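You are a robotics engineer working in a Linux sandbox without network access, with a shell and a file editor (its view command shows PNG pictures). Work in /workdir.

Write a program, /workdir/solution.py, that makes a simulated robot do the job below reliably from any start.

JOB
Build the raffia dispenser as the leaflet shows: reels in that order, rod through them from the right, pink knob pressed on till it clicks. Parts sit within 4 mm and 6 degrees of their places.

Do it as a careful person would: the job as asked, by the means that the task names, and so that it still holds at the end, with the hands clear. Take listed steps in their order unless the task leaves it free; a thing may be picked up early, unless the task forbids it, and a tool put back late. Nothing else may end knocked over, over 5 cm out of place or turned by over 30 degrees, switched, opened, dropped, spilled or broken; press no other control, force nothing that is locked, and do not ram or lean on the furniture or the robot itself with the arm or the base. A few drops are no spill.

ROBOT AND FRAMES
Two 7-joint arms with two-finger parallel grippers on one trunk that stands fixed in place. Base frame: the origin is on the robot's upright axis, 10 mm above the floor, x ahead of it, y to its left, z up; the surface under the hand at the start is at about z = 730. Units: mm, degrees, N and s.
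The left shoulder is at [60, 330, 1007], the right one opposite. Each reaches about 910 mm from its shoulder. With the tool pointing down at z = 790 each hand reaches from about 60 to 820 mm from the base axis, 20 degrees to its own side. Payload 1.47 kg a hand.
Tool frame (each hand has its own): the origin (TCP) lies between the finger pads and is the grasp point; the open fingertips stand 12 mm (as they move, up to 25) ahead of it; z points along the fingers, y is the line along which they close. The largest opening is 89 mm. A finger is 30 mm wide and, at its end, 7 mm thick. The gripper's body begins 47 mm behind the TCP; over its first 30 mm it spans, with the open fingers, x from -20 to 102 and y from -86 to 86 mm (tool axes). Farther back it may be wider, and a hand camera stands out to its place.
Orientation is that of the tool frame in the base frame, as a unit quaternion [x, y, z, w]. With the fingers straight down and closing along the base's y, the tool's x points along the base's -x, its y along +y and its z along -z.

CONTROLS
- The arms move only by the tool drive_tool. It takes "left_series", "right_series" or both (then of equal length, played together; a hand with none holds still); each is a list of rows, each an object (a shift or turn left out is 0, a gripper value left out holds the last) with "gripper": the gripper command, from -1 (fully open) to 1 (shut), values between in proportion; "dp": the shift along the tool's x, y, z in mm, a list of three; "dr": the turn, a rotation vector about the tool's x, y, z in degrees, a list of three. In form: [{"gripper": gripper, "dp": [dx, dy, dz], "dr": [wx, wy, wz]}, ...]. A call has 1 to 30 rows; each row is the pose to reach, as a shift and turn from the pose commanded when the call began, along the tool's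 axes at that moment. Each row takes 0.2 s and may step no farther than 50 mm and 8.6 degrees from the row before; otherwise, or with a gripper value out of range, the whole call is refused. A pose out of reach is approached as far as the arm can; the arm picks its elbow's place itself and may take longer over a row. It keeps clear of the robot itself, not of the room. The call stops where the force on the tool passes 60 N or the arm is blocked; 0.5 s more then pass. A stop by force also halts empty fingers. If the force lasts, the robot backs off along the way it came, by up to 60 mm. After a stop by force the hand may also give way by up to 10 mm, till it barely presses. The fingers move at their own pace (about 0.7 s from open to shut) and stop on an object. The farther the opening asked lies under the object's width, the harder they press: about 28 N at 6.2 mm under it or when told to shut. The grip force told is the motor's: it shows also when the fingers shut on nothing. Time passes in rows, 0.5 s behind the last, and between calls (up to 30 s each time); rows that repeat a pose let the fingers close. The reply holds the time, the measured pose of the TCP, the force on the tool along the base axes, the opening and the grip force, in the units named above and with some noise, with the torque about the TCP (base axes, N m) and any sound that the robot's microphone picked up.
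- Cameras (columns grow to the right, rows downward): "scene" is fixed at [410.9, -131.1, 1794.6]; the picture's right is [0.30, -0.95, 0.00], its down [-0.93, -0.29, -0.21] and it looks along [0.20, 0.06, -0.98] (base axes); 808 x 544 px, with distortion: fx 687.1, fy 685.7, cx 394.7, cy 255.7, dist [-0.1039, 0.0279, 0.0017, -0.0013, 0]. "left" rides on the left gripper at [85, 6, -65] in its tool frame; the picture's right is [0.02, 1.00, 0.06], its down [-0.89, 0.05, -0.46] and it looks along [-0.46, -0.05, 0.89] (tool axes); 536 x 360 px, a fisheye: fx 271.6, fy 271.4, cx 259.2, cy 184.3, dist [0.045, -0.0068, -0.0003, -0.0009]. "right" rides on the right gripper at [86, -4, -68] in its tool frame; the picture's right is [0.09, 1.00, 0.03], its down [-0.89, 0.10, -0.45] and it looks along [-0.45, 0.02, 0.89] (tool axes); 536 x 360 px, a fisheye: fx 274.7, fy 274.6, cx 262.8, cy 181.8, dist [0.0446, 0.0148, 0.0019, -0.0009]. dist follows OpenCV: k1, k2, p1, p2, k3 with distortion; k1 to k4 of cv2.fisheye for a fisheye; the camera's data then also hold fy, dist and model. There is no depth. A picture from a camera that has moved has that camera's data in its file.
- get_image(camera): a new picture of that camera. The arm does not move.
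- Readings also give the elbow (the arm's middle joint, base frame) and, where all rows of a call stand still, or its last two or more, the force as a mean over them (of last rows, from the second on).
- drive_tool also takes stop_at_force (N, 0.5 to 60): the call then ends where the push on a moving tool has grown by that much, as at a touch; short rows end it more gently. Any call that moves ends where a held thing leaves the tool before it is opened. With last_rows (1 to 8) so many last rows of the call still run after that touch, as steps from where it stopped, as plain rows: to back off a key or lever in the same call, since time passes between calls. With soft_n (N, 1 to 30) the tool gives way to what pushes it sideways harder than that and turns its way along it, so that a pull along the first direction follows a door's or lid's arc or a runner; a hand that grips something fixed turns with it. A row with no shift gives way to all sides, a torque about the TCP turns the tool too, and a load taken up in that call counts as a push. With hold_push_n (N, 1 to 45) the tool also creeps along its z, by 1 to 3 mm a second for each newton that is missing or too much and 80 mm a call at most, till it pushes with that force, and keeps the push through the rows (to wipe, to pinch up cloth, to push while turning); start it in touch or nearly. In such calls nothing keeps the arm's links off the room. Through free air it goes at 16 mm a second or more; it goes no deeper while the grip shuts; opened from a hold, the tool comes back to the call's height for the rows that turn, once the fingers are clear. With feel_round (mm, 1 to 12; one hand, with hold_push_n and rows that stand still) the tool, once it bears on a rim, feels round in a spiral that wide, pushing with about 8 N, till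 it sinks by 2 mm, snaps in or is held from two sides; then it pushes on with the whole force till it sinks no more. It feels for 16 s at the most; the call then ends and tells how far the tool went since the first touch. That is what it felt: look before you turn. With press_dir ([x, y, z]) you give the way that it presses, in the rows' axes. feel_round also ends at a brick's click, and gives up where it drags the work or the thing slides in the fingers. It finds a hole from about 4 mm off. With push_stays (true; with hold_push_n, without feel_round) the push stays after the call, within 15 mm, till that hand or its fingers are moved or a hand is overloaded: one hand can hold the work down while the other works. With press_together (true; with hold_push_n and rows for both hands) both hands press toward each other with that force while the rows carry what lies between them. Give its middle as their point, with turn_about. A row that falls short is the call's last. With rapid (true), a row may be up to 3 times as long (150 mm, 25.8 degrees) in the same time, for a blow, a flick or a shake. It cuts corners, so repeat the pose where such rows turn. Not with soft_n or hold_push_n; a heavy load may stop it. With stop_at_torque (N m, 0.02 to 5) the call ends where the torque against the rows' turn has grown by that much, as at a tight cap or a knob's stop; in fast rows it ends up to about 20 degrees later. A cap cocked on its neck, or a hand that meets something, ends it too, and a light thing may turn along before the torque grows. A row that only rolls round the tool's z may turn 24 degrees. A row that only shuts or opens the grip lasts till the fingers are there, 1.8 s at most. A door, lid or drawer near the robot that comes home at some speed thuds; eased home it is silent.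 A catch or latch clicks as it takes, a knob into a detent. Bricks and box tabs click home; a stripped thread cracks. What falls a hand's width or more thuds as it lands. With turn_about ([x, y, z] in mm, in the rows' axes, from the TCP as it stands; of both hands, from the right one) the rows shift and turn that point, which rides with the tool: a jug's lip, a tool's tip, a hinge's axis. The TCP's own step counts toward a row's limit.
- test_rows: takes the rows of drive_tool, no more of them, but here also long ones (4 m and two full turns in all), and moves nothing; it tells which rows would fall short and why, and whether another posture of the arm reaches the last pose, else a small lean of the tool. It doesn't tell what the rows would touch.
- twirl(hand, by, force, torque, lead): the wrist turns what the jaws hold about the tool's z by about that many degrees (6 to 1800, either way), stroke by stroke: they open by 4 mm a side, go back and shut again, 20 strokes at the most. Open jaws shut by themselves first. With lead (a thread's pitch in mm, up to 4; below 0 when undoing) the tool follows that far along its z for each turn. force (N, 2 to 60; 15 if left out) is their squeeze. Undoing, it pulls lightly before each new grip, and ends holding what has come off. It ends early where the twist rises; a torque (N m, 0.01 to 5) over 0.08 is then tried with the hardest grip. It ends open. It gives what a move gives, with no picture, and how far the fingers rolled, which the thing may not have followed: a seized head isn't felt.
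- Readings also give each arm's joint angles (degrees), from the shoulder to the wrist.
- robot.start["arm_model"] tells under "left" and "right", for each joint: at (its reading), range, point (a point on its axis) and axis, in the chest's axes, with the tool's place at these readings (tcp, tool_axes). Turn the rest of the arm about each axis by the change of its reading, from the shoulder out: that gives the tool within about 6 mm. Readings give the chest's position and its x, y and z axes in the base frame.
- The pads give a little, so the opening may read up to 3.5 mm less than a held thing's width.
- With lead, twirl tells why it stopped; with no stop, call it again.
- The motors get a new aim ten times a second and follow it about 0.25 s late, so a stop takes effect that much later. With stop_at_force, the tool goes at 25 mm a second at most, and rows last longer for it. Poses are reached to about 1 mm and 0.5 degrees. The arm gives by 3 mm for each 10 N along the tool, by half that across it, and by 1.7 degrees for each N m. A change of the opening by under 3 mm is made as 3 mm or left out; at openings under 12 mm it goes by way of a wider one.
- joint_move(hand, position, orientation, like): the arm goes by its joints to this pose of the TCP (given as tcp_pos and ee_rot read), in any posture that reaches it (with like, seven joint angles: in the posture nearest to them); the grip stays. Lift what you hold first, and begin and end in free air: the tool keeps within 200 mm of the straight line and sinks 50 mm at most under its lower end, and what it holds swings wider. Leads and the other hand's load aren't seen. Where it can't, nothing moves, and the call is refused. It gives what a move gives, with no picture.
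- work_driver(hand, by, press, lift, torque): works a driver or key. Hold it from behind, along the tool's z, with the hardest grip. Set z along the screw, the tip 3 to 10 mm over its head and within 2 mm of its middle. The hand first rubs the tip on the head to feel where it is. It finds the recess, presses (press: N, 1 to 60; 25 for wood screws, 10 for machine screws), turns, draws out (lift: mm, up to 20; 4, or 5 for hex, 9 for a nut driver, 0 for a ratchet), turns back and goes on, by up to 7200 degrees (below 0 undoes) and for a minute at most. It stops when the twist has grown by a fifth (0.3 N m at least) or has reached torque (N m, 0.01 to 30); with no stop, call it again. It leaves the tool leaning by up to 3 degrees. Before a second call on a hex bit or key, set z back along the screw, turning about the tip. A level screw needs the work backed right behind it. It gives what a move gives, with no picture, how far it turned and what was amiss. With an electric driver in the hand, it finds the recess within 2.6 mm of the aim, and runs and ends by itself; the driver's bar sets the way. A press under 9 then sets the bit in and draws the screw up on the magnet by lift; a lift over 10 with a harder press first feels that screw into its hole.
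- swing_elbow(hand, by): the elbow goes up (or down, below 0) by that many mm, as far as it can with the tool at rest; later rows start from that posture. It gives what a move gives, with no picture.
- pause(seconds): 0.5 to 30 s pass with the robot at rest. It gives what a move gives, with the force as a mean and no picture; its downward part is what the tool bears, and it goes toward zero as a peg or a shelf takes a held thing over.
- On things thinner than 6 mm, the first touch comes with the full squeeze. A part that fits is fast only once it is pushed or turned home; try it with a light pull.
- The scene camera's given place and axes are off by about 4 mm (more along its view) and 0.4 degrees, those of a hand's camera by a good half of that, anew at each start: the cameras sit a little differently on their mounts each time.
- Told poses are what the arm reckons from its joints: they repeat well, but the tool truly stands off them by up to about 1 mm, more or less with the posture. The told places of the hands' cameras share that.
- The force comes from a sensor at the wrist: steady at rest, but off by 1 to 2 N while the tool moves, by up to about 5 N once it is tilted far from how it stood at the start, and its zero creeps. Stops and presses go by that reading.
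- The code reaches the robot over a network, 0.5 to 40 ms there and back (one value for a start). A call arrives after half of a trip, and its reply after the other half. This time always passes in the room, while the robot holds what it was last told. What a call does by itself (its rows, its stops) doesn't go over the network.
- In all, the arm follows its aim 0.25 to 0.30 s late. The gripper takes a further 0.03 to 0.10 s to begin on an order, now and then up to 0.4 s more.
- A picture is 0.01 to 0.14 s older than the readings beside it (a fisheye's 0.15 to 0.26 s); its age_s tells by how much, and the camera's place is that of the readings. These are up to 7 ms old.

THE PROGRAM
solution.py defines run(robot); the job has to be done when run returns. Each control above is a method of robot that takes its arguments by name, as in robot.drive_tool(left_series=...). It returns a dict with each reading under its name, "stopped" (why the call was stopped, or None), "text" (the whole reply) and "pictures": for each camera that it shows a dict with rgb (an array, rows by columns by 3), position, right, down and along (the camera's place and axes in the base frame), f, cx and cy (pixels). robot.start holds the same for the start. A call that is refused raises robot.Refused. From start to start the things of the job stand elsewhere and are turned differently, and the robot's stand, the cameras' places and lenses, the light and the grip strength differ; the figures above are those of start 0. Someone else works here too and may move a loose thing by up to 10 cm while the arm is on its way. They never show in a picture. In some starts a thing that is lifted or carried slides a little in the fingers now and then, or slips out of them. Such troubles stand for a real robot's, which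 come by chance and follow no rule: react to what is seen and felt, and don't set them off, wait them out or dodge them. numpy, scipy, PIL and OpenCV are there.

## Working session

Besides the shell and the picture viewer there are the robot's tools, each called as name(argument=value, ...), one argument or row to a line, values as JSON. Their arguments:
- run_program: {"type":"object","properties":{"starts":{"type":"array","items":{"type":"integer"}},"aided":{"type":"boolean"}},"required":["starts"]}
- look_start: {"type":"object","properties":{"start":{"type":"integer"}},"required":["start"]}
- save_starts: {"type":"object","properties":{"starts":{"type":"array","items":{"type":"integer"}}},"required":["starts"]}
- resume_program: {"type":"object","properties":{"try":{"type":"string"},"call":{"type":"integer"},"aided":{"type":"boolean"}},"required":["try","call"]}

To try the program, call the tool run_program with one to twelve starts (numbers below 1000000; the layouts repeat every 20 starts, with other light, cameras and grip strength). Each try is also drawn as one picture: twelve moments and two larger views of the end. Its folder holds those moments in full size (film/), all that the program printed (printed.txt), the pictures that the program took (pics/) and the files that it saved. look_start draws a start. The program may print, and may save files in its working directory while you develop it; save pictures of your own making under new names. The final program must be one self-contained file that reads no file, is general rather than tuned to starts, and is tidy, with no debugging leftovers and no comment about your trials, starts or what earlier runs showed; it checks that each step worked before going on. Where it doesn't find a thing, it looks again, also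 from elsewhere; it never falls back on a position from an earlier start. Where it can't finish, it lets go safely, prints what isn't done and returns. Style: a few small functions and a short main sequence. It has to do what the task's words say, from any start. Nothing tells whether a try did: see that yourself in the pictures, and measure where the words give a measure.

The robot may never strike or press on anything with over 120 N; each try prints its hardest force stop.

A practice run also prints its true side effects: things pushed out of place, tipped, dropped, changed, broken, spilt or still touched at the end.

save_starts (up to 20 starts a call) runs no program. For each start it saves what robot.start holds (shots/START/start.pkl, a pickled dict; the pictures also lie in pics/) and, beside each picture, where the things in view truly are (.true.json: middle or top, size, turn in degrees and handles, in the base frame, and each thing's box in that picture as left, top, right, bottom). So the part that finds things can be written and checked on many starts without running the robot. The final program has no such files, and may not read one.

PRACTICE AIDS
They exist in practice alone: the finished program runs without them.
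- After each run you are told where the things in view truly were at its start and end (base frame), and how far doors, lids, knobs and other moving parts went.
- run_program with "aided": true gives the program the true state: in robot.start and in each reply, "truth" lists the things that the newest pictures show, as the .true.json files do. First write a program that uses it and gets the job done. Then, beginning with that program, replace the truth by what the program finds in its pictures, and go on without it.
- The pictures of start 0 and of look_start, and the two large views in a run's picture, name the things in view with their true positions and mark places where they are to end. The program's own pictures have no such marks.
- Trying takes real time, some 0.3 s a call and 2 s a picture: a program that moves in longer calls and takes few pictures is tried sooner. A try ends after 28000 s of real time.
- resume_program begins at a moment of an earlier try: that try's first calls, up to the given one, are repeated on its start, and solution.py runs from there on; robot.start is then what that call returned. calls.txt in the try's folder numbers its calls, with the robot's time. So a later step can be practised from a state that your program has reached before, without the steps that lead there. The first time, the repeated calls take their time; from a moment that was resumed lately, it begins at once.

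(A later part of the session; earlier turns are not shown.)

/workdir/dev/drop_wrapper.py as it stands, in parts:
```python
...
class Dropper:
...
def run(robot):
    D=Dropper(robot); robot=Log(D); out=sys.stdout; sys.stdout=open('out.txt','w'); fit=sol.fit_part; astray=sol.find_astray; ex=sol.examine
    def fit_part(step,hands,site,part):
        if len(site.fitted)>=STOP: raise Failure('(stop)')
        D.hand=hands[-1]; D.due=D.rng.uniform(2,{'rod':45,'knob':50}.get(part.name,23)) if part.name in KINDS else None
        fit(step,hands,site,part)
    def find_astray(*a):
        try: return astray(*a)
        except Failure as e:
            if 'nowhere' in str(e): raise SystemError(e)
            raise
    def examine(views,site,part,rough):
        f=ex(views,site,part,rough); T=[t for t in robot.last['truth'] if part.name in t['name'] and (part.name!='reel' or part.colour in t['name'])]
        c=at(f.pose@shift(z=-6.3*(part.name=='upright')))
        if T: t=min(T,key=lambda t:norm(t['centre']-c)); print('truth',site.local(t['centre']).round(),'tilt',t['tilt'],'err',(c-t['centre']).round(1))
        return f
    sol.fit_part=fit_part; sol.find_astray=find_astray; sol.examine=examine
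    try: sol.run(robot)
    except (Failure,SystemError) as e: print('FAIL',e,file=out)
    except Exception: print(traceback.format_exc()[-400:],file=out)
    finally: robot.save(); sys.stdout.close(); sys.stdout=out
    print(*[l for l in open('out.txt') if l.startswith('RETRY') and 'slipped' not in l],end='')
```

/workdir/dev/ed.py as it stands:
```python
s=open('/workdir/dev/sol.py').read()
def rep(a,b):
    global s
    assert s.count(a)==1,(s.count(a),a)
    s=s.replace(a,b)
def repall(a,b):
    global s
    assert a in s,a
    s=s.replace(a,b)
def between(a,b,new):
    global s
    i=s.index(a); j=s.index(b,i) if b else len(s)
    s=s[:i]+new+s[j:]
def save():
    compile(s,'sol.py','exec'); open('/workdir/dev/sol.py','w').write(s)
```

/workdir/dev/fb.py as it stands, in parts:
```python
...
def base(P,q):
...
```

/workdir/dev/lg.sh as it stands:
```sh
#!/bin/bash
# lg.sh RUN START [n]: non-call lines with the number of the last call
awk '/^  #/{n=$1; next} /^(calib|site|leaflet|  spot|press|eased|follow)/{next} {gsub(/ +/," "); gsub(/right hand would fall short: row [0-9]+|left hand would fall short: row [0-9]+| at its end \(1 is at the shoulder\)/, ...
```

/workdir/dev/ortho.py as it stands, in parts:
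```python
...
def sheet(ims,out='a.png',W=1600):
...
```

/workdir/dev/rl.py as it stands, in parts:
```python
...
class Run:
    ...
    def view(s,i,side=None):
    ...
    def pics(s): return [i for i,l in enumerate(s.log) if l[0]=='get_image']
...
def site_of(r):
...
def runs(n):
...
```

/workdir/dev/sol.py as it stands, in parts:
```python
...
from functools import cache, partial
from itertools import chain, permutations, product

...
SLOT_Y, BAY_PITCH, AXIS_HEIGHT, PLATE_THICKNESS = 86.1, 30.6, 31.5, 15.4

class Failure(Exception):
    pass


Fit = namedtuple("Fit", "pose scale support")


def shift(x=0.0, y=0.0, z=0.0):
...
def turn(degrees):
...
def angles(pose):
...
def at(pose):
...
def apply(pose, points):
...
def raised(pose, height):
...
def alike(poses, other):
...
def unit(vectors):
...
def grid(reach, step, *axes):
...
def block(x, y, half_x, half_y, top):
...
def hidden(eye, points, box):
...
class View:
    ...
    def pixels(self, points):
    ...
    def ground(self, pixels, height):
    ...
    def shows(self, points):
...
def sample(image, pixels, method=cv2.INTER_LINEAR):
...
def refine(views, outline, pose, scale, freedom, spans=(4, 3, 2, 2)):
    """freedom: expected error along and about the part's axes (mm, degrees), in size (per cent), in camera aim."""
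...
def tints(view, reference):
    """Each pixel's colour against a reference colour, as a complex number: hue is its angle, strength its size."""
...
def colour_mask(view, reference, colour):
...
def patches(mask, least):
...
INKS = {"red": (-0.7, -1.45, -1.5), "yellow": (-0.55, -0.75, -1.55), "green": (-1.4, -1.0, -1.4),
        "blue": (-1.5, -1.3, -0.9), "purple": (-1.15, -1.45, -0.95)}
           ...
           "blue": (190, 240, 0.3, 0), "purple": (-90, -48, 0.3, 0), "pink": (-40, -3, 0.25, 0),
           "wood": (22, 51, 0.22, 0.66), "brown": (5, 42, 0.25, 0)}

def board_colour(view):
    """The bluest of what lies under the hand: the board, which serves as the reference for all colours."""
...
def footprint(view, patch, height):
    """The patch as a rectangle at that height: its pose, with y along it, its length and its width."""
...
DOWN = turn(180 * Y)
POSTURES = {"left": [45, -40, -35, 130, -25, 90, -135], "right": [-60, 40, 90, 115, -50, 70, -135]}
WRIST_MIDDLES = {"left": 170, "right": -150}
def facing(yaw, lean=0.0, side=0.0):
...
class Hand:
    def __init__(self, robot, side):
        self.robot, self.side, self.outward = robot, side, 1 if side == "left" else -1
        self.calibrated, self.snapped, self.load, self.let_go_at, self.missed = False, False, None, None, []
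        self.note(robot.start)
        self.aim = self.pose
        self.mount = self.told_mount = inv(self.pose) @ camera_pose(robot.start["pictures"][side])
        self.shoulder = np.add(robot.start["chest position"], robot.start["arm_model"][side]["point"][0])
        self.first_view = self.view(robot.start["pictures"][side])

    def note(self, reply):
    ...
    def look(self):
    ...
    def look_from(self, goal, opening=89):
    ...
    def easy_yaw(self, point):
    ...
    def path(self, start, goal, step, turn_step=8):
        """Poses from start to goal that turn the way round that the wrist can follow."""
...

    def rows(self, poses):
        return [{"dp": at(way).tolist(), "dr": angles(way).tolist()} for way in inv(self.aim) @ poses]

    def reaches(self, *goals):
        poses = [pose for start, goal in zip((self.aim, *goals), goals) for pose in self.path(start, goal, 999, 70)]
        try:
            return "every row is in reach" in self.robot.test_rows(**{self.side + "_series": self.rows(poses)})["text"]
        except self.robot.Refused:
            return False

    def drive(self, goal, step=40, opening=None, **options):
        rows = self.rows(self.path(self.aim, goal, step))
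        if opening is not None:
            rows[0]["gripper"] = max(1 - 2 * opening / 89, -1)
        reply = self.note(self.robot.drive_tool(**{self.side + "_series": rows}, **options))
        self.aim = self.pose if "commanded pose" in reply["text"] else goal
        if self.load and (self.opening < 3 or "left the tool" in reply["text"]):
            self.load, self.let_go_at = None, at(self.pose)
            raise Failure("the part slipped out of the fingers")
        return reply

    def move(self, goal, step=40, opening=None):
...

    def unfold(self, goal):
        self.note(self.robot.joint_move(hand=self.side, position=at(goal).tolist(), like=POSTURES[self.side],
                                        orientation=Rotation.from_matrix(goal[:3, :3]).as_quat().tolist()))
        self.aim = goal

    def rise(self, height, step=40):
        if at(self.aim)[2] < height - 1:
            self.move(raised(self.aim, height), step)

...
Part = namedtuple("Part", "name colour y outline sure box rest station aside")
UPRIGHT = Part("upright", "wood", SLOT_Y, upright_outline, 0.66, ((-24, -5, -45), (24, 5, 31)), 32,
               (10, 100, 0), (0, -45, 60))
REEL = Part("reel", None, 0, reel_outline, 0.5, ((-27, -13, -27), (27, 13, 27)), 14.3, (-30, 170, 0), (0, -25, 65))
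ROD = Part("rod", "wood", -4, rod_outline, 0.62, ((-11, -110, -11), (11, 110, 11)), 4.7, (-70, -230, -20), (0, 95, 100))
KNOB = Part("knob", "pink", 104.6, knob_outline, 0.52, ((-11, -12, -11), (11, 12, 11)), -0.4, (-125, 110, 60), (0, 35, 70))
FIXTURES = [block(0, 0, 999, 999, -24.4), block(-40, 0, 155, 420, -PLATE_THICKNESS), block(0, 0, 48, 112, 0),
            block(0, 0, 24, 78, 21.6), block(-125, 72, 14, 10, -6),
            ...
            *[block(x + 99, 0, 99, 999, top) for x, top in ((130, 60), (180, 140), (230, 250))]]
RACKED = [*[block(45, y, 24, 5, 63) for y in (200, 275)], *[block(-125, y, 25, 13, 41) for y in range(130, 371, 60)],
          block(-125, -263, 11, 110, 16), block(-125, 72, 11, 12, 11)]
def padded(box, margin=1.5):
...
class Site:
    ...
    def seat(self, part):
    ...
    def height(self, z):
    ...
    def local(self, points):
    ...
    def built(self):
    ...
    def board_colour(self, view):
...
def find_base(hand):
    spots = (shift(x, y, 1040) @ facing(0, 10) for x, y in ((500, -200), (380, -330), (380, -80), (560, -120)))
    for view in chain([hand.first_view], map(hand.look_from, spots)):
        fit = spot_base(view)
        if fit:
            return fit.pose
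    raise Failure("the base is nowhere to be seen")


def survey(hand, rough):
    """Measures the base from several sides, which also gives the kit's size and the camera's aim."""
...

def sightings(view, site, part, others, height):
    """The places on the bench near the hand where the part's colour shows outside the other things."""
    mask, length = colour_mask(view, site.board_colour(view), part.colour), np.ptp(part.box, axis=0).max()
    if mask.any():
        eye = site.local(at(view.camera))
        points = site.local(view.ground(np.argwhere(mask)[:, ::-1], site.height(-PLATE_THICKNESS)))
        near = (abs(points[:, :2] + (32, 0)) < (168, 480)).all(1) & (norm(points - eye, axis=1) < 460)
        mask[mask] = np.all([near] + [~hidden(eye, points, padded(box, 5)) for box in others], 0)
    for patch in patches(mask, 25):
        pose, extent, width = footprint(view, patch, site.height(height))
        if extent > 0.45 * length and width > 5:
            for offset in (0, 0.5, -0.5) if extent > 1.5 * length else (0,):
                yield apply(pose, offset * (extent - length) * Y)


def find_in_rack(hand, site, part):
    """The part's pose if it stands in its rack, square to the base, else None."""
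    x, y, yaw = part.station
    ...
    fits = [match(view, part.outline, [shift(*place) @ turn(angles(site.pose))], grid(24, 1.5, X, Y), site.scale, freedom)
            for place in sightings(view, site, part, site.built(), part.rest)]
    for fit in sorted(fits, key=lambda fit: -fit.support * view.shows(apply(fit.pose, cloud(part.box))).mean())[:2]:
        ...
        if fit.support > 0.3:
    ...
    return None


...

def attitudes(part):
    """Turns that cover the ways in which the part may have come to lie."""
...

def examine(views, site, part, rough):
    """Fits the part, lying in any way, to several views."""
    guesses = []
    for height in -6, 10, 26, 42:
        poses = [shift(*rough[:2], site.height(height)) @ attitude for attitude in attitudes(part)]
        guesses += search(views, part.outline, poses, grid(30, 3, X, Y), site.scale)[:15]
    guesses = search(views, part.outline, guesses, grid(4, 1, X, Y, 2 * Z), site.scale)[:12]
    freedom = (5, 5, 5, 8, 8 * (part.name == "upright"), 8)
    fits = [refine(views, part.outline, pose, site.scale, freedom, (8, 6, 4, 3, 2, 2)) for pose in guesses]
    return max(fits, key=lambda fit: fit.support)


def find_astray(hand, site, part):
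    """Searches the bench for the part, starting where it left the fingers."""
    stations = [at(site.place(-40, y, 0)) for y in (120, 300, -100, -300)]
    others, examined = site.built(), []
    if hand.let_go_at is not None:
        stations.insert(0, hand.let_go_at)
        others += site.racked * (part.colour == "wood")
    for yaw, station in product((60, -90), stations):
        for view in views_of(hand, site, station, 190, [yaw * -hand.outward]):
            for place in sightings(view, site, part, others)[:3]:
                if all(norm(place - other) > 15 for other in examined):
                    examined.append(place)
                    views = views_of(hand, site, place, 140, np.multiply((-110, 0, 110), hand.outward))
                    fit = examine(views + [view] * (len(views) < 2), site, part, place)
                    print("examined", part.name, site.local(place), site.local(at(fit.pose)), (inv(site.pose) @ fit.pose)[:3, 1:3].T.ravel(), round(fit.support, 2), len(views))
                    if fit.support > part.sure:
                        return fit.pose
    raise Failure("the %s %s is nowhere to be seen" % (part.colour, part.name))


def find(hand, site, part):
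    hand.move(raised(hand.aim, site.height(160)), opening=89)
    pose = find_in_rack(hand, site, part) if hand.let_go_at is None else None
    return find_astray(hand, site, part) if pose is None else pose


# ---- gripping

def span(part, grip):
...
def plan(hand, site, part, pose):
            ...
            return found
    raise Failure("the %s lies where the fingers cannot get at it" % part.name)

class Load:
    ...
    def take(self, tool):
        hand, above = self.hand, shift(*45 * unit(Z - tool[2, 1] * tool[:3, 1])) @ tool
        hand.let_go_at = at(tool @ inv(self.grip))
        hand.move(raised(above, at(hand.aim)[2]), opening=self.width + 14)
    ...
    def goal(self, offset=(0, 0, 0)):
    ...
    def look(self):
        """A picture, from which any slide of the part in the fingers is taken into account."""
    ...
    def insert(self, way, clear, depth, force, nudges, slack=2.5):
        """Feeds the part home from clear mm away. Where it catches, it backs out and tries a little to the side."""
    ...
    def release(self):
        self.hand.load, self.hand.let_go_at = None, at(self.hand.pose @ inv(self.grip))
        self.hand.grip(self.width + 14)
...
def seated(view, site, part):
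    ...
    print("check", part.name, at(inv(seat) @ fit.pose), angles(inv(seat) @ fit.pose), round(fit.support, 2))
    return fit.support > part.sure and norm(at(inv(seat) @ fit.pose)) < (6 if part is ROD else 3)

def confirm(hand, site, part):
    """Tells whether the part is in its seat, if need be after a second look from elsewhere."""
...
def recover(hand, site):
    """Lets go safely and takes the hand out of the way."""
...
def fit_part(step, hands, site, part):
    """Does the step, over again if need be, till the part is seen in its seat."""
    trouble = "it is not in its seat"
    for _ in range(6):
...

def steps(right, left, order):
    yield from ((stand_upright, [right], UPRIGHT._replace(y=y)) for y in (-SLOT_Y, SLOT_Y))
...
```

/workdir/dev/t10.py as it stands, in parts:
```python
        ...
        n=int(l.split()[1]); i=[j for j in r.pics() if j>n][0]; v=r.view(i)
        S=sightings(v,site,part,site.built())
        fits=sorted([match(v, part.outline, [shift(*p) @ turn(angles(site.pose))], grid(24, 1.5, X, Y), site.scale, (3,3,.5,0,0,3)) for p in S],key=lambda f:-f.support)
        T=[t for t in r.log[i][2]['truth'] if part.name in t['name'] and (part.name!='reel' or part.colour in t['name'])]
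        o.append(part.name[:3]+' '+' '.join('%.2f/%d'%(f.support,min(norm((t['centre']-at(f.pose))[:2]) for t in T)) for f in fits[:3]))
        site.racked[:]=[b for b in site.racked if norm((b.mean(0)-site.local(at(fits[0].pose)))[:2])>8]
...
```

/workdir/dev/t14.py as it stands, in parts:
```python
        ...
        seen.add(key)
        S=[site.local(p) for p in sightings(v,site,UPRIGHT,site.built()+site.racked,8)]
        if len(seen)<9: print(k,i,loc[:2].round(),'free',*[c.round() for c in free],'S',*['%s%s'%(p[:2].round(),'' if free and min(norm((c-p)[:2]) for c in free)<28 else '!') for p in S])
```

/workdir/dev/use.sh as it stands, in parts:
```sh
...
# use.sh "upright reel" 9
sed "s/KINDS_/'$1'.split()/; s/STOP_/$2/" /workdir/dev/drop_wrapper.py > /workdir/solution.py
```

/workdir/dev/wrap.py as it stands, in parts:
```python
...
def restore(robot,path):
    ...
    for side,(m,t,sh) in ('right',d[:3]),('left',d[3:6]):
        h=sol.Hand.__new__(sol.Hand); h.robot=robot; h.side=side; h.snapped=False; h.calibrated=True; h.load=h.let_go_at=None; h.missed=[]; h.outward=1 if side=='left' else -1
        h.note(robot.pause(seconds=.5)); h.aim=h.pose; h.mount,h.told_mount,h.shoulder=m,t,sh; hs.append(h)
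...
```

```bash
cd /workdir/dev; cat > t15.py <<'EOF'
from rl import *
ims=[]
for n,k,i in (15,39,45),(16,71,163),(16,63,50):
    r=Run(n,k); site=site_of(r); v=r.view(i); m=colour_mask(v,site.board_colour(v),'wood')
    a=(255*(v.rgb/255)**.75).astype(np.uint8); b=a.copy(); b[m]=(255,0,255); ims+=[a,b]
sheet(ims[::2]+ims[1::2],W=1620)
EOF
python t15.py
```

```text
(no output)
```

View /workdir/dev/a.png

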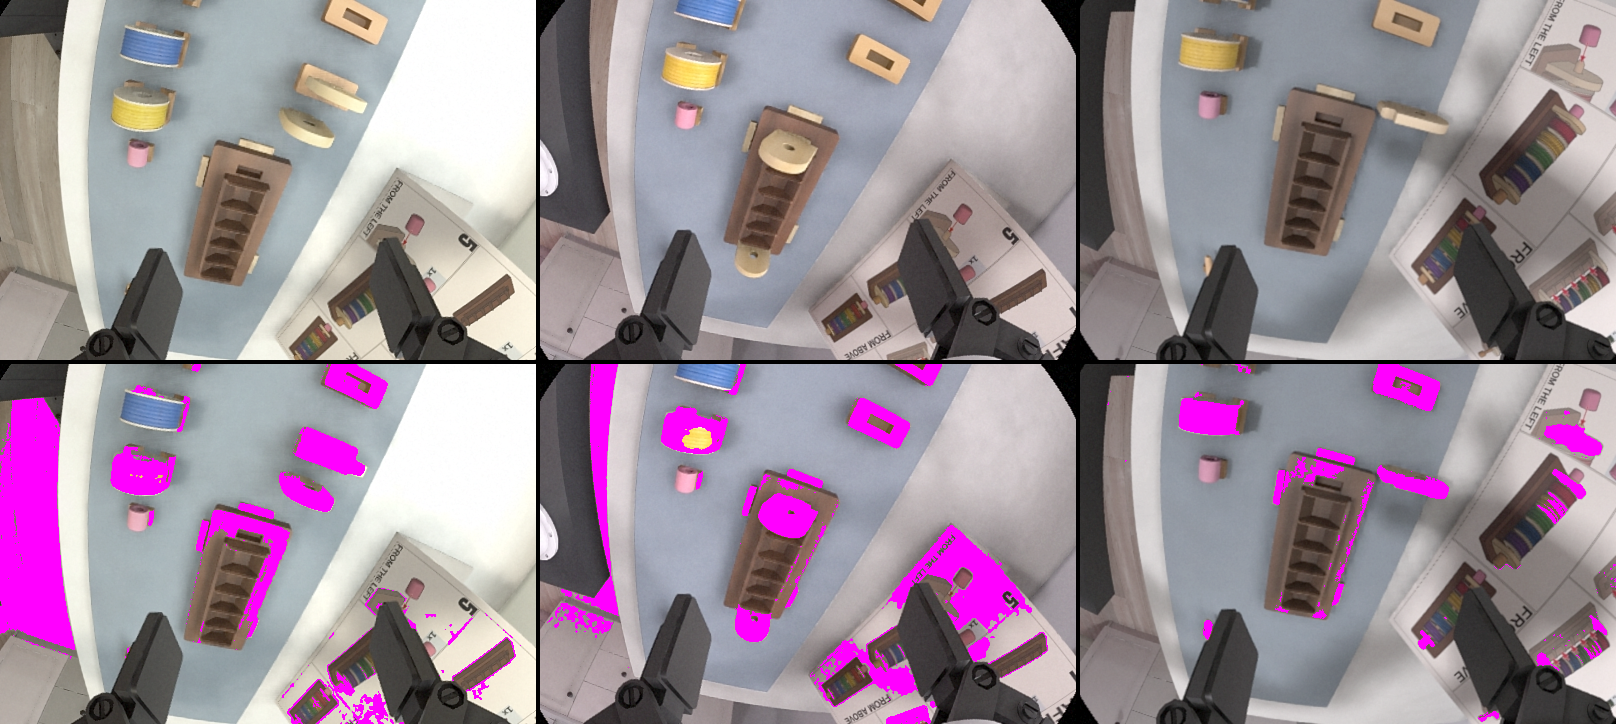

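```bash
cd /workdir/dev; cat > t16.py <<'EOF'
from rl import *
for r in chain(runs(12),runs(16)):
    P=r.pics()
    if len(P)<7: continue
    site=site_of(r)
    for i in P[5:8]:
        v=r.view(i)
        if norm(site.local(at(v.tool))[:2]-(10,100))<25: break
    else: continue
    ref=site.board_colour(v); t=tints(v,ref); im=np.dstack([np.angle(t,deg=True),abs(t),v.rgb[...,1]/ref[1]]).astype(np.float32); o=[]
    g=lambda P:np.median(sample(im,v.pixels(apply(site.pose,np.array(P)*site.scale))[None])[0],0)
    for P in [(45+x,195,z) for x in(-12,12) for z in(10,20,45)],[(45+x,200,61) for x in(-5,0,5)],[(x,y,0) for x in(30,45,60) for y in (189,)],[(x,100,0) for x in(-30,30,20)],[(x,112,-7) for x in(-10,0,10)]:
        o.append('%3.0f %.2f %.2f'%tuple(g(P)))
    print(r.dir[-2:],' | '.join(o))
EOF
echo "   face | crown | holder | plate | cleat"; python t16.py
```

```text
   face | crown | holder | plate | cleat
22  39 0.53 0.80 |  46 0.42 1.59 |  35 0.65 0.93 |  26 0.40 0.67 |  37 0.40 1.36
25  35 0.47 0.72 |  37 0.41 1.58 |  33 0.58 0.75 |  23 0.31 0.71 |  36 0.38 1.25
26  39 0.42 0.76 |  57 0.26 1.63 |  38 0.51 0.80 |  25 0.30 0.69 |  42 0.32 1.15
28  38 0.46 0.73 |  39 0.43 1.36 |  35 0.58 0.90 |  26 0.36 0.65 |  38 0.37 1.28
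29  38 0.39 0.77 |  39 0.36 1.50 |  33 0.53 0.92 |  22 0.30 0.69 |  37 0.33 1.33
33  36 0.51 0.67 |  38 0.42 1.42 |  31 0.60 0.84 |  23 0.40 0.69 |  34 0.40 1.29
35  40 0.48 0.75 |  49 0.29 1.70 |  34 0.60 0.95 |  31 0.35 0.79 |  37 0.36 1.32
36  36 0.49 0.68 |  37 0.41 1.65 |  38 0.66 0.78 |  23 0.39 0.66 |  40 0.40 1.44
37  44 0.52 0.75 |  44 0.45 1.53 |  38 0.55 0.95 |  25 0.30 0.78 |  41 0.36 1.48
38  40 0.44 0.80 |  42 0.40 1.54 |  34 0.58 0.85 |  23 0.32 0.77 |  38 0.35 1.34
39  40 0.44 0.81 |  47 0.29 1.64 |  32 0.54 0.93 |  22 0.31 0.80 |  37 0.37 1.39
61  38 0.45 0.87 |  44 0.36 1.67 |  32 0.54 0.93 |  27 0.32 0.81 |  37 0.34 1.45
62  36 0.46 0.66 |  43 0.34 1.62 |  39 0.60 0.86 |  24 0.35 0.82 |  44 0.43 1.52
63  35 0.42 0.74 |  35 0.40 1.57 |  33 0.58 0.89 |  25 0.36 0.64 |  37 0.36 1.27
65  39 0.59 0.57 |  46 0.42 1.48 |  35 0.65 0.80 |  25 0.45 0.64 |  40 0.37 1.43
70  36 0.47 0.63 |  36 0.38 1.44 |  36 0.65 0.82 |  28 0.47 0.56 |  38 0.38 1.24
71  40 0.58 0.71 |  42 0.49 1.60 |  37 0.65 0.80 |  25 0.44 0.68 |  41 0.42 1.49
```

```bash
cd /workdir/dev; grep -n "def colour_mask" sol.py; cat > e.py <<'EOF'
from ed import *
between('FIXTURES = [','RACKED = ','''WOODEN_FIXTURES = [*[block(45, y, 30, 15, 0.5) for y in (200, 275)], *[block(0, y, 22, 5, -6) for y in (-113, 113)],
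                   *[block(50 * side, -59 * side, 5, 22, -6) for side in (-1, 1)],
                   *[block(-125, y, 27, 17, -1) for y in range(130, 371, 60)], block(-125, 72, 14, 10, -6),
                   *[block(-125, y, 12, 8, 2) for y in (-190, -310)]]
FIXTURES = [block(0, 0, 999, 999, -24.4), block(-40, 0, 155, 420, -PLATE_THICKNESS), block(0, 0, 45, 108, 0),
            block(0, 0, 26, 79, 14.3), block(0, 0, 22, 79, 21.6), *WOODEN_FIXTURES,
            *[block(x + 99, 0, 99, 999, top) for x, top in ((136, 15), (155, 60), (185, 120), (225, 250))]]
''')
between('def sightings(','def find_in_rack','''def sightings(view, site, part, others, height):
    """The places near the hand where the part's colour shows outside the other things, the plainest first."""
    board, length = site.board_colour(view), np.ptp(part.box, axis=0).max()
    mask, bright = colour_mask(view, board, part.colour), view.rgb[..., 1] > 1.1 * board[1]
    if mask.any():
        eye = site.local(at(view.camera))
        points = site.local(view.ground(np.argwhere(mask)[:, ::-1], site.height(-PLATE_THICKNESS)))
        near = (abs(points[:, :2] + (32, 0)) < (168, 480)).all(1) & (norm(points - eye, axis=1) < 460)
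        mask[mask] = np.all([near] + [~hidden(eye, points, padded(box, 4)) for box in others], 0)
    for patch in sorted(patches(mask, 25), key=lambda patch: -(bright[patch[:, 1], patch[:, 0]] + 0.01).sum()):
        pose, extent, width = footprint(view, patch, site.height(height))
        if extent > 0.4 * length and width > 5:
            for offset in (0, 0.5, -0.5) if extent > 1.5 * length else (0,):
                yield apply(pose, offset * (extent - length) * Y)


''')
rep('"wood": (22, 51, 0.22, 0.66)','"wood": (29, 60, 0.2, 0.6)')
save()
EOF
python e.py; sed -i 's/site.built()+site.racked,8/site.built()+site.racked+WOODEN_FIXTURES,8/' t14.py; python t14.py | sed 's/\. */ /g; s/  */ /g' | cut -c1-130; sed -i 's/S=sightings(v,site,part,site.built())/S=list(sightings(v,site,part,site.built(),part.rest))/; s/fits\[:3\]/fits[:2]/' t10.py; python t10.py
```

```text
326:def colour_mask(view, reference, colour):
39 19 [10 98 ] free S
39 45 [ -8 134 ] free [ 33 161 22 ] S [ 39 154 ]
39 80 [-54 148 ] free [ 33 161 22 ] S [ 42 154 ]
39 97 [-42 -70 ] free [ 33 161 22 ] S
39 131 [ -31 -270 ] free [ 33 161 22 ] S
39 169 [28 88 ] free [ 33 161 22 ] S [ 24 167 ]
39 204 [-15 103 ] free [ 33 161 22 ] S [ 26 165 ]
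39 230 [-39 267 ] free [ 33 161 22 ] S [ 32 153 ]
61 20 [ 10 100 ] free S
61 75 [-21 272 ] free S [ 96 460 ]!
62 20 [ 10 100 ] free S
62 47 [ 0 -31 ] free [-6 13 26 ] S [-5 9 ]
62 79 [ -35 -149 ] free [ -40 -173 -10 ] S [ -40 -165 ]
62 111 [ -36 -148 ] free [ -31 -268 -10 ] S [ -31 -254 ]
62 156 [ -28 -271 ] free [ -31 -268 -10 ] S [ -29 -263 ]
62 281 [ -27 -252 ] free [ -40 -280 22 ] S [ -45 -290 ]
62 319 [ -26 -269 ] free [ -40 -280 22 ] S [ -45 -288 ]
62 323 [ -35 -311 ] free [ -40 -280 22 ] S [ -42 -269 ]
63 19 [-1 50 ] free S
63 23 [ 10 100 ] free S
63 50 [12 87 ] free [ 82 114 9 ] S [ 82 112 ]
65 20 [ 10 100 ] free S
65 47 [ 7 88 ] free [ 30 146 22 ] S [ 35 143 ]
65 84 [ 9 100 ] free [ 30 128 -0 ] S [ 27 127 ]
65 94 [-53 148 ] free [ 30 128 -0 ] S [ 28 130 ]
70 20 [ 10 100 ] free S [109 155 ]! [ 29 -78 ]! [ 31 -25 ]! [35 14 ]!
70 47 [-1 22 ] free [57 70 0 ] S [53 72 ] [115 144 ]! [ 31 -77 ]!
70 80 [ -36 -148 ] free [ -41 -173 -11 ] S [ -40 -165 ]
71 20 [ 10 100 ] free S
71 47 [ 14 182 ] free [ 42 241 23 ] S [ 49 240 ]
71 82 [-54 147 ] free [ 42 241 23 ] S [ 55 244 ]
71 131 [ 10 100 ] free [ 42 241 23 ] S [ 56 248 ]
71 163 [-11 115 ] free [-9 86 33 ] S [-6 71 ]
71 203 [-39 -68 ] free [-9 86 33 ] S
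22 0 upr 0.90/1 0.88/0 | upr 0.92/0 0.63/161 | ree 0.79/0 | ree 0.73/0 | ree 0.65/0 | ree 0.85/0 | ree 0.73/0 | rod 0.68/0 | kno 0.66/1
25 0 upr 0.91/0 0.89/0 | upr 0.94/0 0.53/171 | ree 0.74/0 | ree 0.69/0 | ree 0.72/0 | ree 0.91/0 | ree 0.72/0 | rod 0.92/0 | kno 0.82/1
26 0 upr 0.89/1 0.81/1 | upr 0.90/1 0.64/159 | ree 0.70/1 | ree 0.66/1 | ree 0.70/1 | ree 0.75/1 | ree 0.74/1 | rod 0.87/1 | kno 0.68/1
28 1 upr 0.93/0 0.85/0 | upr 0.89/1 0.65/156 | ree 0.74/0 | ree 0.70/0 | ree 0.67/0 | ree 0.85/0 | ree 0.70/1 | rod 0.79/0 | kno 0.64/0Traceback (most recent call last):
  File "/workdir/dev/t10.py", line 14, in <module>
    site.racked[:]=[b for b in site.racked if norm((b.mean(0)-site.local(at(fits[0].pose)))[:2])>8]
                                                                            ~~~~^^^
IndexError: list index out of range
```

```bash
cd /workdir/dev; cat > t16.py <<'EOF'
from rl import *
for r in chain(runs(11),runs(12)):
    L=open(r.dir+'/out.txt').read().split('KEEP')[1:]
    if len(L)<8: continue
    site=site_of(r); n=int(L[7].split()[1]); i=[j for j in r.pics() if j>n][0]; v=r.view(i)
    c=[site.local(t['centre']) for t in r.log[i][2]['truth'] if 'rod' in t['name']][0]
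    ref=site.board_colour(v); t=tints(v,ref); im=np.dstack([np.angle(t,deg=True),abs(t),v.rgb[...,1]/ref[1]]).astype(np.float32)
    P=apply(site.pose,(c+np.outer(np.arange(-100,100,4),Y))*site.scale); P=P[v.shows(P)]
    S=sample(im,v.pixels(P)[None])[0]; print(r.dir[-2:],*np.percentile(S,[3,50,97],0).T)
EOF
python t16.py
```

```text
22 [29.47 30.53 31.85] [0.56 0.58 0.62] [0.85 1.06 1.35]
25 [29.32 32.56 33.88] [0.36 0.39 0.49] [1.   1.26 1.29]
26 [39.49 40.21 41.12] [0.54 0.56 0.66] [1.07 1.22 1.29]
28 [33.05 33.77 34.7 ] [0.5  0.51 0.55] [0.82 1.1  1.4 ]
29 [27.83 28.26 29.06] [0.48 0.49 0.54] [0.95 1.26 1.29]
33 [29.58 30.3  31.33] [0.57 0.6  0.66] [0.83 1.05 1.41]
35 [38.62 40.38 41.  ] [0.41 0.43 0.55] [1.35 1.48 1.5 ]
36 [33.03 33.94 34.69] [0.51 0.53 0.61] [1.18 1.43 1.49]
37 [37.18 37.67 38.52] [0.62 0.64 0.69] [1.05 1.31 1.37]
38 [33.35 34.05 35.07] [0.55 0.57 0.63] [0.92 1.1  1.4 ]
```

```bash
cd /workdir; for k in 70 65 62; do echo == $k; dev/lg.sh 16 $k 400 | grep -E "plan|RETRY|insert|gripped|KEEP" | head -26 | cut -c1-100; done
```

```text
== 70
#16 KEEP 0 16
#23 plan 12 [0 0] [0.77 0. ] [(0, 107), (0, 141)]
#31 gripped upright [0.55 0.48 0.1 ] [0.05 0. 0.18] 0.85
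#34 RETRY upright the part slipped out of the fingers
#59 plan 61 [0 0] [0.19 0.26] [(13, 124), (15, 154)]
#68 gripped upright [ 0.26 0.78 -1.5 ] [ 0.46 -0.19 -1.56] 0.82
#92 plan 29 [0 0] [6.22 1. ] [(60, 66), (30, 48)]
#101 gripped upright [ 0.37 1.02 -2.23] [-0. -0.12 0.02] 0.72
#109 insert upright [0. 0. 0.] 12.3
#115 insert upright [0. 1.2 0. ] 12.4
#121 insert upright [-0. -1.2 -0. ] 4.3
#125 KEEP 1 125
#132 plan 12 [0 0] [0.71 0. ] [(0, 112), (0, 119)]
#140 gripped upright [0.24 0.34 0.05] [-0.16 0.02 0.16] 0.93
#147 RETRY upright the part slipped out of the fingers
#152 KEEP 2 152
== 65
#16 KEEP 0 16
#23 plan 14 [0 0] [0.83 0.07] [(8, 117), (8, 147)]
#31 gripped upright [-0.1 0.6 -0.06] [-0.38 0.01 0.27] 0.8
#34 RETRY upright the part slipped out of the fingers
#59 plan 12 [1 0] [0.86 0. ] [(0, -57), (0, 147)]
#68 gripped upright [ 0.17 0.43 -0.06] [0.01 0.02 0.1 ] 0.98
#76 insert upright [0. 0. 0.] 0.1
#80 KEEP 1 80
#106 plan 29 [0 0] [2.03 1. ] [(43, 38), (30, 39)]
#115 gripped upright [ 0.33 0.61 -0.21] [-0. -0.07 -0.04] 0.73
#122 RETRY upright the part slipped out of the fingers
#128 KEEP 2 128
== 62
#16 KEEP 0 16
#23 plan 12 [0 0] [0. 0.] [(0, 114), (0, 148)]
#31 gripped upright [-0.02 0.31 -0.57] [-0.24 -0.01 0.32] 0.93
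#34 RETRY upright the part slipped out of the fingers
#59 plan 60 [0 0] [0.01 0.26] [(3, -142), (15, -21)]
#67 gripped upright [-0.17 0.21 -0.96] [ 0.26 0.35 -0.26] 0.71
#91 plan 32 [1 0] [2.81 2.2 ] [(45, 71), (45, -119)]
#98 RETRY upright the fingers missed the upright
#168 plan 38 [0 0] [1.02 8.33] [(30, -100), (60, -125)]
#180 gripped upright [-0.08 0.05 -0.55] [-0.12 -0.01 -0.21] 0.74
#188 insert upright [0. 0. 0.] 13.9
#194 insert upright [0. 1.2 0. ] 13.8
#200 insert upright [-0. -1.2 -0. ] 13.7
#206 insert upright [2. 0. 0.] 13.6
#212 insert upright [-2. -0. -0.] 13.6
#218 insert upright [0. 2.4 0. ] 14.0
#224 insert upright [-0. -2.4 -0. ] 13.7
#229 insert upright [4. 0. 0.] 18.1
#235 insert upright [-4. -0. -0.] 13.6
#241 insert upright [0. 3.8 0. ] 13.9
#247 insert upright [-0. -3.8 -0. ] 12.8
#253 insert upright [0. 5.2 0. ] 13.8
#259 insert upright [-0. -5.2 -0. ] 12.7
#262 RETRY upright the upright does not go home
#375 plan 12 [0 0] [2.55 0. ] [(1, 120), (0, 148)]
#384 gripped upright [-0.27 0.18 0.11] [-0.42 0.02 0.26] 0.86
```

```bash
cd /workdir; awk '/^  #(8[5-9]|9[0-9]|10[0-2]) /{p=1} /^  #103 /{exit} p' runs/016_start62/out.txt | sed 's/ j\[[^]]*\]//' | cut -c1-190; python - <<'EOF'
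import sys; sys.path.insert(0,'/workdir/dev')
from rl import *
r=Run(16,62); site=site_of(r); last=None
for i in range(85,112):
    for t in r.log[i][2].get('truth',[]):
        if 'upright' in t['name'] and site.local(t['centre'])[1]<-100:
            k=str((site.local(t['centre']).round(1),t['tilt'],t.get('turn')))
            if k!=last: print(i,r.log[i][0],k); last=k
EOF
```

```text
  #85 drive t138.1 r [513.2,-314.0,902.4] F[0.1,0.6,0.5] o87.1 g0.1 
  #87 pic right
  #89 drive t143.0 r [491.7,-358.7,901.7] F[-0.2,0.7,0.5] o87.1 g0.1 
  #91 pic right
truth [ -40. -174.  -10.] tilt 90 err [-0.1  0.8 -1.5]
examined upright [ -37.4 -156.1   32. ] [ -39.97 -179.23  -11.5 ] [ 0.   -0.01  1.    0.02 -1.   -0.01] 0.91 3
plan 32 [1 0] [2.81 2.2 ] [(45, 71), (45, -119)]
  #94 drive t177.9 r [489.3,-355.1,901.5] F[-0.2,0.1,0.4] o60.5 g0.0 
  #95 drive t181.3 r [486.7,-351.4,901.3] F[-0.6,0.2,0.2] o60.5 g0.0 
  #96 drive t182.8 r [486.6,-350.2,818.2] F[-0.7,0.7,0.3] o60.5 g0.1 
  #97 drive t185.2 r [487.1,-350.8,773.3] F[-0.9,0.2,0.5] o60.5 g0.0 
  #98 drive t186.4 r [487.2,-351.3,774.6] F[0.0,-0.5,1.6] o0.0 g23.2 
RETRY upright the fingers missed the upright
  #100 drive t190.1 r [486.5,-350.4,924.9] F[-0.3,0.5,0.3] o0.0 g22.6 
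  #101 joint t192.2 r [395.2,-236.4,993.4] F[0.0,0.3,0.2] o0.0 g23.0 
85 drive_tool (array([ -40.4, -173.2,   -9.9]), 90, None)
97 drive_tool (array([ -30.7, -268.2,   -9.9]), 90, None)
```

```bash
cd /workdir/dev; cat > e.py <<'EOF'
from ed import *
rep('"wood": (29, 60, 0.2, 0.6)','"pale": (29, 60, 0.2, 0.6), "wooden": (22, 51, 0.22, 0.7)')
rep('Part("upright", "wood"','Part("upright", "pale"')
rep('Part("rod", "wood"','Part("rod", "wooden"')
rep('from itertools import chain, permutations, product','from itertools import chain, islice, permutations, product')
rep('''class Failure(Exception):
    pass
''','''class Failure(Exception):
    """A step went wrong; weight is how much of the patience with that step this uses up."""

    def __init__(self, message, weight=1):
        super().__init__(message)
        self.weight = weight
''')
between('    def rows(self','    def reaches','''    def rows(self, poses):
        rows, last = [], np.zeros(3)
        for way in inv(self.aim) @ poses:
            last = min(angles(way), angles(way) - 360 * unit(angles(way)), key=lambda option: norm(option - last))
            rows.append({"dp": at(way).tolist(), "dr": last.tolist()})
        return rows

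''')
between('    def unfold(self','    def rise','''    def unfold(self, goal):
        """Goes to the goal by the joints, into the posture that leaves the arm most room."""
        posture = POSTURES[self.side] + [float(self.outward * self.twist(goal) - 15)]
        self.note(self.robot.joint_move(hand=self.side, position=at(goal).tolist(), like=posture,
                                        orientation=Rotation.from_matrix(goal[:3, :3]).as_quat().tolist()))
        self.aim = goal if alike(self.pose, goal) else self.pose

''')
rep('"left": [45, -40, -35, 130, -25, 90, -135], "right": [-60, 40, 90, 115, -50, 70, -135]','"left": [45, -40, -35, 130, -25, 90], "right": [-60, 40, 90, 115, -50, 70]')
rep('''    """The part's pose if it stands in its rack, square to the base, else None."""''','''    """Yields the part's pose if it stands in its rack, square to the base."""''')
between('''                return fit.pose
    return None


def views_of''','def attitudes','''                yield fit.pose


def overhead(hand, site, place, height, twist):
    """A pose from which the hand's camera looks down on the place."""
    axis, yaw = unit(np.cross(place - hand.shoulder, Z)), hand.easy_yaw(place) + twist * hand.outward
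    poses = [shift(*place[:2], site.height(0)) @ turn(lean * axis) @ facing(yaw)
             @ shift(30, 0, -height / np.cos(np.radians(lean))) for lean in range(0, 41, 5)]
    return min(poses, key=partial(effort, hand, site, 89))


''')
between('def examine(','# ---- gripping','''def examine(views, site, part, rough):
    """Fits the part, lying in any way, to several views."""
    guesses, look_for = [], partial(search, views, part.outline, scale=site.scale)
    for view in views:
        view.obstacles += [(site.pose, box * site.scale) for box in site.built()]
    for height in -6, 10, 26, 42:
        poses = [shift(*rough[:2], site.height(height)) @ attitude for attitude in attitudes(part)]
        guesses += look_for(poses, grid(27, 3, X, Y))[:15]
    guesses = look_for(guesses, grid(4, 1, X, Y, 2 * Z))
    if part is ROD:
        slides = [shift(y=y) @ turn(flip * Z) for y in range(-90, 91, 2) for flip in (0, 180)]
        guesses = look_for([guess @ slide for guess in guesses[:3] for slide in slides], grid(1, 1, X, Y, Z))
    freedom = (5, 5, 5, 8, 8 * (part.name == "upright"), 8)
    fits = [refine(views, part.outline, pose, site.scale, freedom, (8, 6, 4, 3, 2, 2)) for pose in guesses[:12]]
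    return max(fits, key=lambda fit: fit.support)


def find_astray(hand, site, part, stations, ignored):
    """Yields the part's pose if it lies near one of the stations."""
    others, examined = site.built() + (ignored + WOODEN_FIXTURES) * (part.name in ("upright", "rod")), []
    for twist, station in product((-60, 90), stations):
        with suppress(hand.robot.Refused):
            hand.unfold(overhead(hand, site, station, 190, twist))
        view = hand.look()
        for place in islice(sightings(view, site, part, others, 8), 2):
            if all(norm(place - other) > 15 for other in examined):
                examined.append(place)
                poses = [overhead(hand, site, place, 140, side) for side in (-110, 110, 0)]
                views = [hand.look_from(pose) for pose in poses if hand.reaches(pose)]
                fit = examine(views + [view] * (len(views) < 2), site, part, place)
                print("examined", part.name, site.local(place), site.local(at(fit.pose)), (inv(site.pose) @ fit.pose)[:3, 1:3].T.ravel(), round(fit.support, 2), len(views))
                if fit.support > part.sure:
                    yield fit.pose


def find(hand, site, part):
    """Looks for the part where it last left the fingers, then in its rack, then all over the bench."""
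    hand.move(raised(hand.aim, site.height(160)), opening=89)
    bench = [at(site.place(-40, y, 0)) for y in (120, 300, -100, -300)]
    for pose in chain(find_astray(hand, site, part, hand.let_go_at, site.racked), find_in_rack(hand, site, part),
                      find_astray(hand, site, part, bench, [])):
        if all(norm(at(pose) - at(site.seat(other))) > 8 for other in site.fitted if other.name == part.name):
            return pose
    raise Failure("it is nowhere to be seen", 3)


''')
rep('False, False, None, None, []','False, False, None, [], []')
rep('self.load, self.let_go_at = None, at(self.pose)','self.load, self.let_go_at = None, [at(self.pose)]')
rep('hand.let_go_at = at(tool @ inv(self.grip))','hand.let_go_at = [at(tool @ inv(self.grip))]')
rep('self.hand.let_go_at = None, at(self.hand.pose @ inv(self.grip))','self.hand.let_go_at = None, [at(self.hand.pose @ inv(self.grip))]')
rep('raise Failure("the %s lies where the fingers cannot get at it" % part.name)','raise Failure("it lies where the fingers cannot get at it", 3)')
rep('''    return fit.support > part.sure and norm(at(inv(seat) @ fit.pose)) < (6 if part is ROD else 3)''','''    mask = colour_mask(view, site.board_colour(view), part.colour).astype(np.float32)
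    coloured = part.name != "reel" or sample(mask, view.pixels(apply(seat, grid(6, 2, 2 * X, Y)))[None]).mean() > 0.3
    return coloured and fit.support > part.sure and norm(at(inv(seat) @ fit.pose)) < (6 if part is ROD else 3)''')
between('    trouble = "it is not in its seat"','def steps(','''    patience = 7
    while patience > 0:
        trouble = Failure("it is not in its seat")
        try:
            step(*hands, site, part)
        except (Failure, hands[0].robot.Refused) as failure:
            print("RETRY", part.name, failure)
            trouble = failure
            for hand in reversed(hands):
                recover(hand, site)
        if confirm(hands[0], site, part):
            site.fitted.append(part)
            hands[0].let_go_at = []
            return
        patience -= getattr(trouble, "weight", 1)
    raise Failure("the %s %s could not be fitted: %s" % (part.colour, part.name, trouble))


''')
save()
EOF
python e.py; sed -i 's/h.load=h.let_go_at=None/h.load=None; h.let_go_at=[]/' wrap.py
python - <<'EOF'
import re
s=open('drop_wrapper.py').read()
i=s.index('    def find_astray'); j=s.index('    def examine')
s=s[:i]+'''    def find(*a):
        try: return astray(*a)
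        except Failure as e:
            if 'nowhere' in str(e): raise SystemError(e)
            raise
'''+s[j:]
s=s.replace('astray=sol.find_astray','astray=sol.find').replace('sol.find_astray=find_astray','sol.find=find')
open('drop_wrapper.py','w').write(s)
EOF
python t10.py | cut -c1-170; python t13.py; python t11.py | cut -c1-70
```

```text
22 0 upr 0.90/1 0.88/0 | upr 0.92/0 0.63/161 | ree 0.79/0 | ree 0.73/0 | ree 0.65/0 | ree 0.85/0 | ree 0.73/0 | rod 0.68/0 | kno 0.66/1
25 0 upr 0.91/0 0.89/0 | upr 0.94/0 0.53/171 | ree 0.74/0 | ree 0.69/0 | ree 0.72/0 | ree 0.91/0 | ree 0.72/0 | rod 0.92/1 | kno 0.82/1
26 0 upr 0.89/1 0.81/1 | upr 0.90/1 0.64/159 | ree 0.70/1 | ree 0.66/1 | ree 0.70/1 | ree 0.75/1 | ree 0.74/1 | rod 0.87/1 | kno 0.68/1
28 1 upr 0.93/0 0.85/0 | upr 0.89/1 0.65/156 | ree 0.74/0 | ree 0.70/0 | ree 0.67/0 | ree 0.85/0 | ree 0.70/1 | rod 0.79/0 | kno 0.64/0
29 0 upr 0.91/1 0.86/1 | upr 0.88/1 0.68/189 | ree 0.69/1 | ree 0.73/0 | ree 0.61/1 | ree 0.57/2 | ree 0.63/0 | rod 0.85/0 | kno 0.68/2
33 1 upr 0.92/0 0.92/0 | upr 0.84/0 0.48/196 | ree 0.75/0 | ree 0.88/0 | ree 0.65/0 | ree 0.90/0 | ree 0.83/0 | rod 0.84/1 | kno 0.66/1
35 0 upr 0.92/1 0.83/0 | upr 0.84/0 0.47/153 | ree 0.66/1 | ree 0.67/0 | ree 0.62/1 | ree 0.55/1 | ree 0.70/0 | rod 0.85/0 | kno 0.66/1
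36 0 upr 0.90/1 0.88/1 | upr 0.92/0 0.56/96 | ree 0.78/0 | ree 0.74/0 0.30/390 | ree 0.67/1 | ree 0.91/0 | ree 0.72/0 | rod 0.78/1 | kno 0.64/0
37 0 upr 0.91/0 0.90/0 | upr 0.93/0 0.55/165 | ree 0.71/0 | ree 0.81/1 | ree 0.62/1 | ree 0.88/1 | ree 0.72/0 | rod 0.87/1 | kno 0.63/0
38 0 upr 0.93/1 0.90/1 | upr 0.91/1 0.81/167 | ree 0.65/1 | ree 0.81/0 | ree 0.53/3 | ree 0.85/1 | ree 0.76/1 | rod 0.83/0 | kno 0.67/0
('upright', 1) [0.8  0.88 0.9  0.9  0.92 0.93] 1.0
('upright', 0) [-0.47 -0.4  -0.38 -0.38 -0.38 -0.37] -0.17
('reel', 1) [-0.88 -0.88 -0.86 -0.85 -0.85 -0.85] 0.87
('reel', 0) [-0.65 -0.61 -0.53 -0.53 -0.53 -0.5 ] -0.0
('rod', 1) [0.75 0.8  0.82 0.84 0.85 0.9 ] 1.0
('rod', 0) [-0.39 -0.33 -0.33 -0.31 -0.31 -0.25] -0.12
('knob', 1) [0.73 0.75 0.77 0.8  0.8  0.8 ] 0.84
('knob', 0) [-0.3  -0.28 -0.18 -0.12 -0.11 -0.08] -0.0
671 -173
upright plan 19 [0 0] [1.3  0.88] [(28, 114), (28, 139)]
upright plan 16 [0 0] [0.29 0.29] [(16, 118), (16, 125)]
reel plan 4 [0 0] [0.16 0.16] [(12, 11), (12, 37)]
reel plan 0 [0 0] [0. 0.] [(0, 26), (0, 39)]
reel plan 0 [0 0] [0. 0.] [(0, 18), (0, 42)]
reel plan 0 [0 0] [0. 0.] [(0, 22), (0, 44)]
reel plan 0 [0 0] [0. 0.] [(0, 14), (0, 47)]
rod plan 0 [0 0] [0.09 0.  ] [(0, 78), (0, 51)]
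knob plan 0 [0 4] [0.09 0.7 ] [(0, -43), (12, 129)]
457 -300
upright plan 12 [0 0] [0. 0.] [(0, 112), (0, 152)]
upright plan 12 [0 0] [0. 0.] [(0, 119), (0, 129)]
reel plan 0 [0 0] [0. 0.] [(0, 3), (0, 42)]
reel plan 0 [0 0] [0. 0.] [(0, 24), (0, 46)]
reel plan 0 [0 0] [0. 0.] [(0, 11), (0, 50)]
reel plan 0 [0 0] [0. 0.] [(0, 17), (0, 54)]
reel plan 0 [0 0] [0. 0.] [(0, 6), (0, 58)]
rod plan 0 [0 0] [0.09 0.  ] [(0, 106), (0, 65)]
knob plan 0 [0 0] [0.09 0.  ] [(0, -23), (0, 146)]
436 -123
upright plan 12 [0 0] [0. 0.] [(0, 100), (0, 128)]
upright plan 12 [0 0] [0. 0.] [(0, 104), (0, 110)]
reel plan 0 [0 0] [0. 0.] [(0, -7), (0, 22)]
reel plan 0 [0 0] [0. 0.] [(0, 5), (0, 25)]
reel plan 0 [0 0] [0. 0.] [(0, -2), (0, 28)]
reel plan 0 [0 0] [0. 0.] [(0, 1), (0, 32)]
reel plan 0 [0 0] [0. 0.] [(0, -5), (0, 36)]
rod plan 0 [0 0] [0.09 0.  ] [(0, 87), (0, 42)]
knob plan 0 [0 0] [0.09 0.  ] [(0, -27), (0, 139)]
```

```bash
cd /workdir/dev; cat > e.py <<'EOF'
from ed import *
rep('''FIXTURES = [block(0, 0, 999, 999, -24.4), block(-40, 0, 155, 420, -PLATE_THICKNESS), block(0, 0, 45, 108, 0),
            block(0, 0, 26, 79, 14.3), block(0, 0, 22, 79, 21.6), *WOODEN_FIXTURES,''','''BASE = [block(0, 0, 45, 108, 0), block(0, 0, 26, 79, 14.3), block(0, 0, 22, 79, 21.6)]
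FIXTURES = [block(0, 0, 999, 999, -24.4), block(-40, 0, 155, 420, -PLATE_THICKNESS), *BASE, *WOODEN_FIXTURES,''')
rep('sightings(view, site, part, site.built(), part.rest)]','sightings(view, site, part, BASE + site.built(), part.rest)]')
save()
EOF
python e.py; sed -i 's/part,site.built(),part.rest/part,BASE+site.built(),part.rest/' t10.py;  python t10.py | cut -c1-50
cat > t17.py <<'EOF'
from rl import *
ims=[]
for r in runs(12):
    L=open(r.dir+'/out.txt').read().split('KEEP')[1:]
    if len(L)<9 or r.dir[-2:]=='22': continue
    site=site_of(r); parts=[p for _,_,p in steps(0,0,list(INKS))]; N=[int(l.split()[1]) for l in L]+[999]; o=[]
    for k,part in enumerate(parts):
        if part.name!='reel': continue
        i=[j for j in r.pics() if j<=N[k+1]][-1]; v=r.view(i); seat=site.seat(part)
        mask = colour_mask(v, site.board_colour(v), part.colour).astype(np.float32)
        px=v.pixels(apply(seat, grid(6, 2, 2 * X, Y))); px2=v.pixels(apply(seat, grid(6, 2, 2 * X, Y)+23*Z))
        o.append('%.2f/%.2f'%(sample(mask, px[None]).mean(),sample(mask, px2[None]).mean()))
    print(r.dir[-2:],*o,site.board_colour(v))
EOF
python t17.py
```

```text
22 0 upr 0.90/1 0.88/0 | upr 0.92/0 0.63/161 | ree
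25 0 upr 0.91/0 0.89/0 | upr 0.94/0 0.53/171 | ree
26 0 upr 0.89/1 0.81/1 | upr 0.90/1 0.64/159 | ree
28 1 upr 0.93/0 0.85/0 | upr 0.89/1 0.65/156 | ree
29 0 upr 0.91/1 0.86/1 | upr 0.88/1 0.68/189 | ree
33 1 upr 0.92/0 0.92/0 | upr 0.84/0 0.48/196 | ree
35 0 upr 0.92/1 0.83/0 | upr 0.84/0 0.47/153 | ree
36 0 upr 0.90/1 0.88/1 | upr 0.92/0 0.53/187 | ree
37 0 upr 0.91/0 0.90/0 | upr 0.93/0 0.55/165 | ree
38 0 upr 0.93/1 0.90/1 | upr 0.91/1 0.81/167 | ree
25 0.22/0.93 0.24/0.98 0.16/0.91 0.24/0.98 0.19/1.00 [137.47 157.13 158.71]
26 0.15/1.00 0.19/1.00 0.28/1.00 0.25/1.00 0.21/1.00 [152.   148.09 148.03]
28 0.27/1.00 0.29/1.00 0.18/1.00 0.19/1.00 0.18/1.00 [135.97 147.95 154.04]
29 0.20/0.90 0.26/0.98 0.31/1.00 0.17/1.00 0.36/1.00 [121.35 123.41 134.41]
33 0.31/1.00 0.32/1.00 0.37/1.00 0.34/1.00 0.44/1.00 [113.41 130.19 124.03]
35 0.33/0.98 0.35/1.00 0.33/1.00 0.31/0.96 0.31/1.00 [129.34 127.62 121.56]
36 0.32/1.00 0.33/1.00 0.24/1.00 0.33/1.00 0.37/1.00 [109.16 121.06 122.  ]
37 0.05/0.69 0.33/1.00 0.46/1.00 0.20/1.00 0.32/1.00 [117.31 124.38 124.17]
38 0.31/1.00 0.38/1.00 0.42/1.00 0.35/1.00 0.40/1.00 [100.79 116.36 113.97]
```

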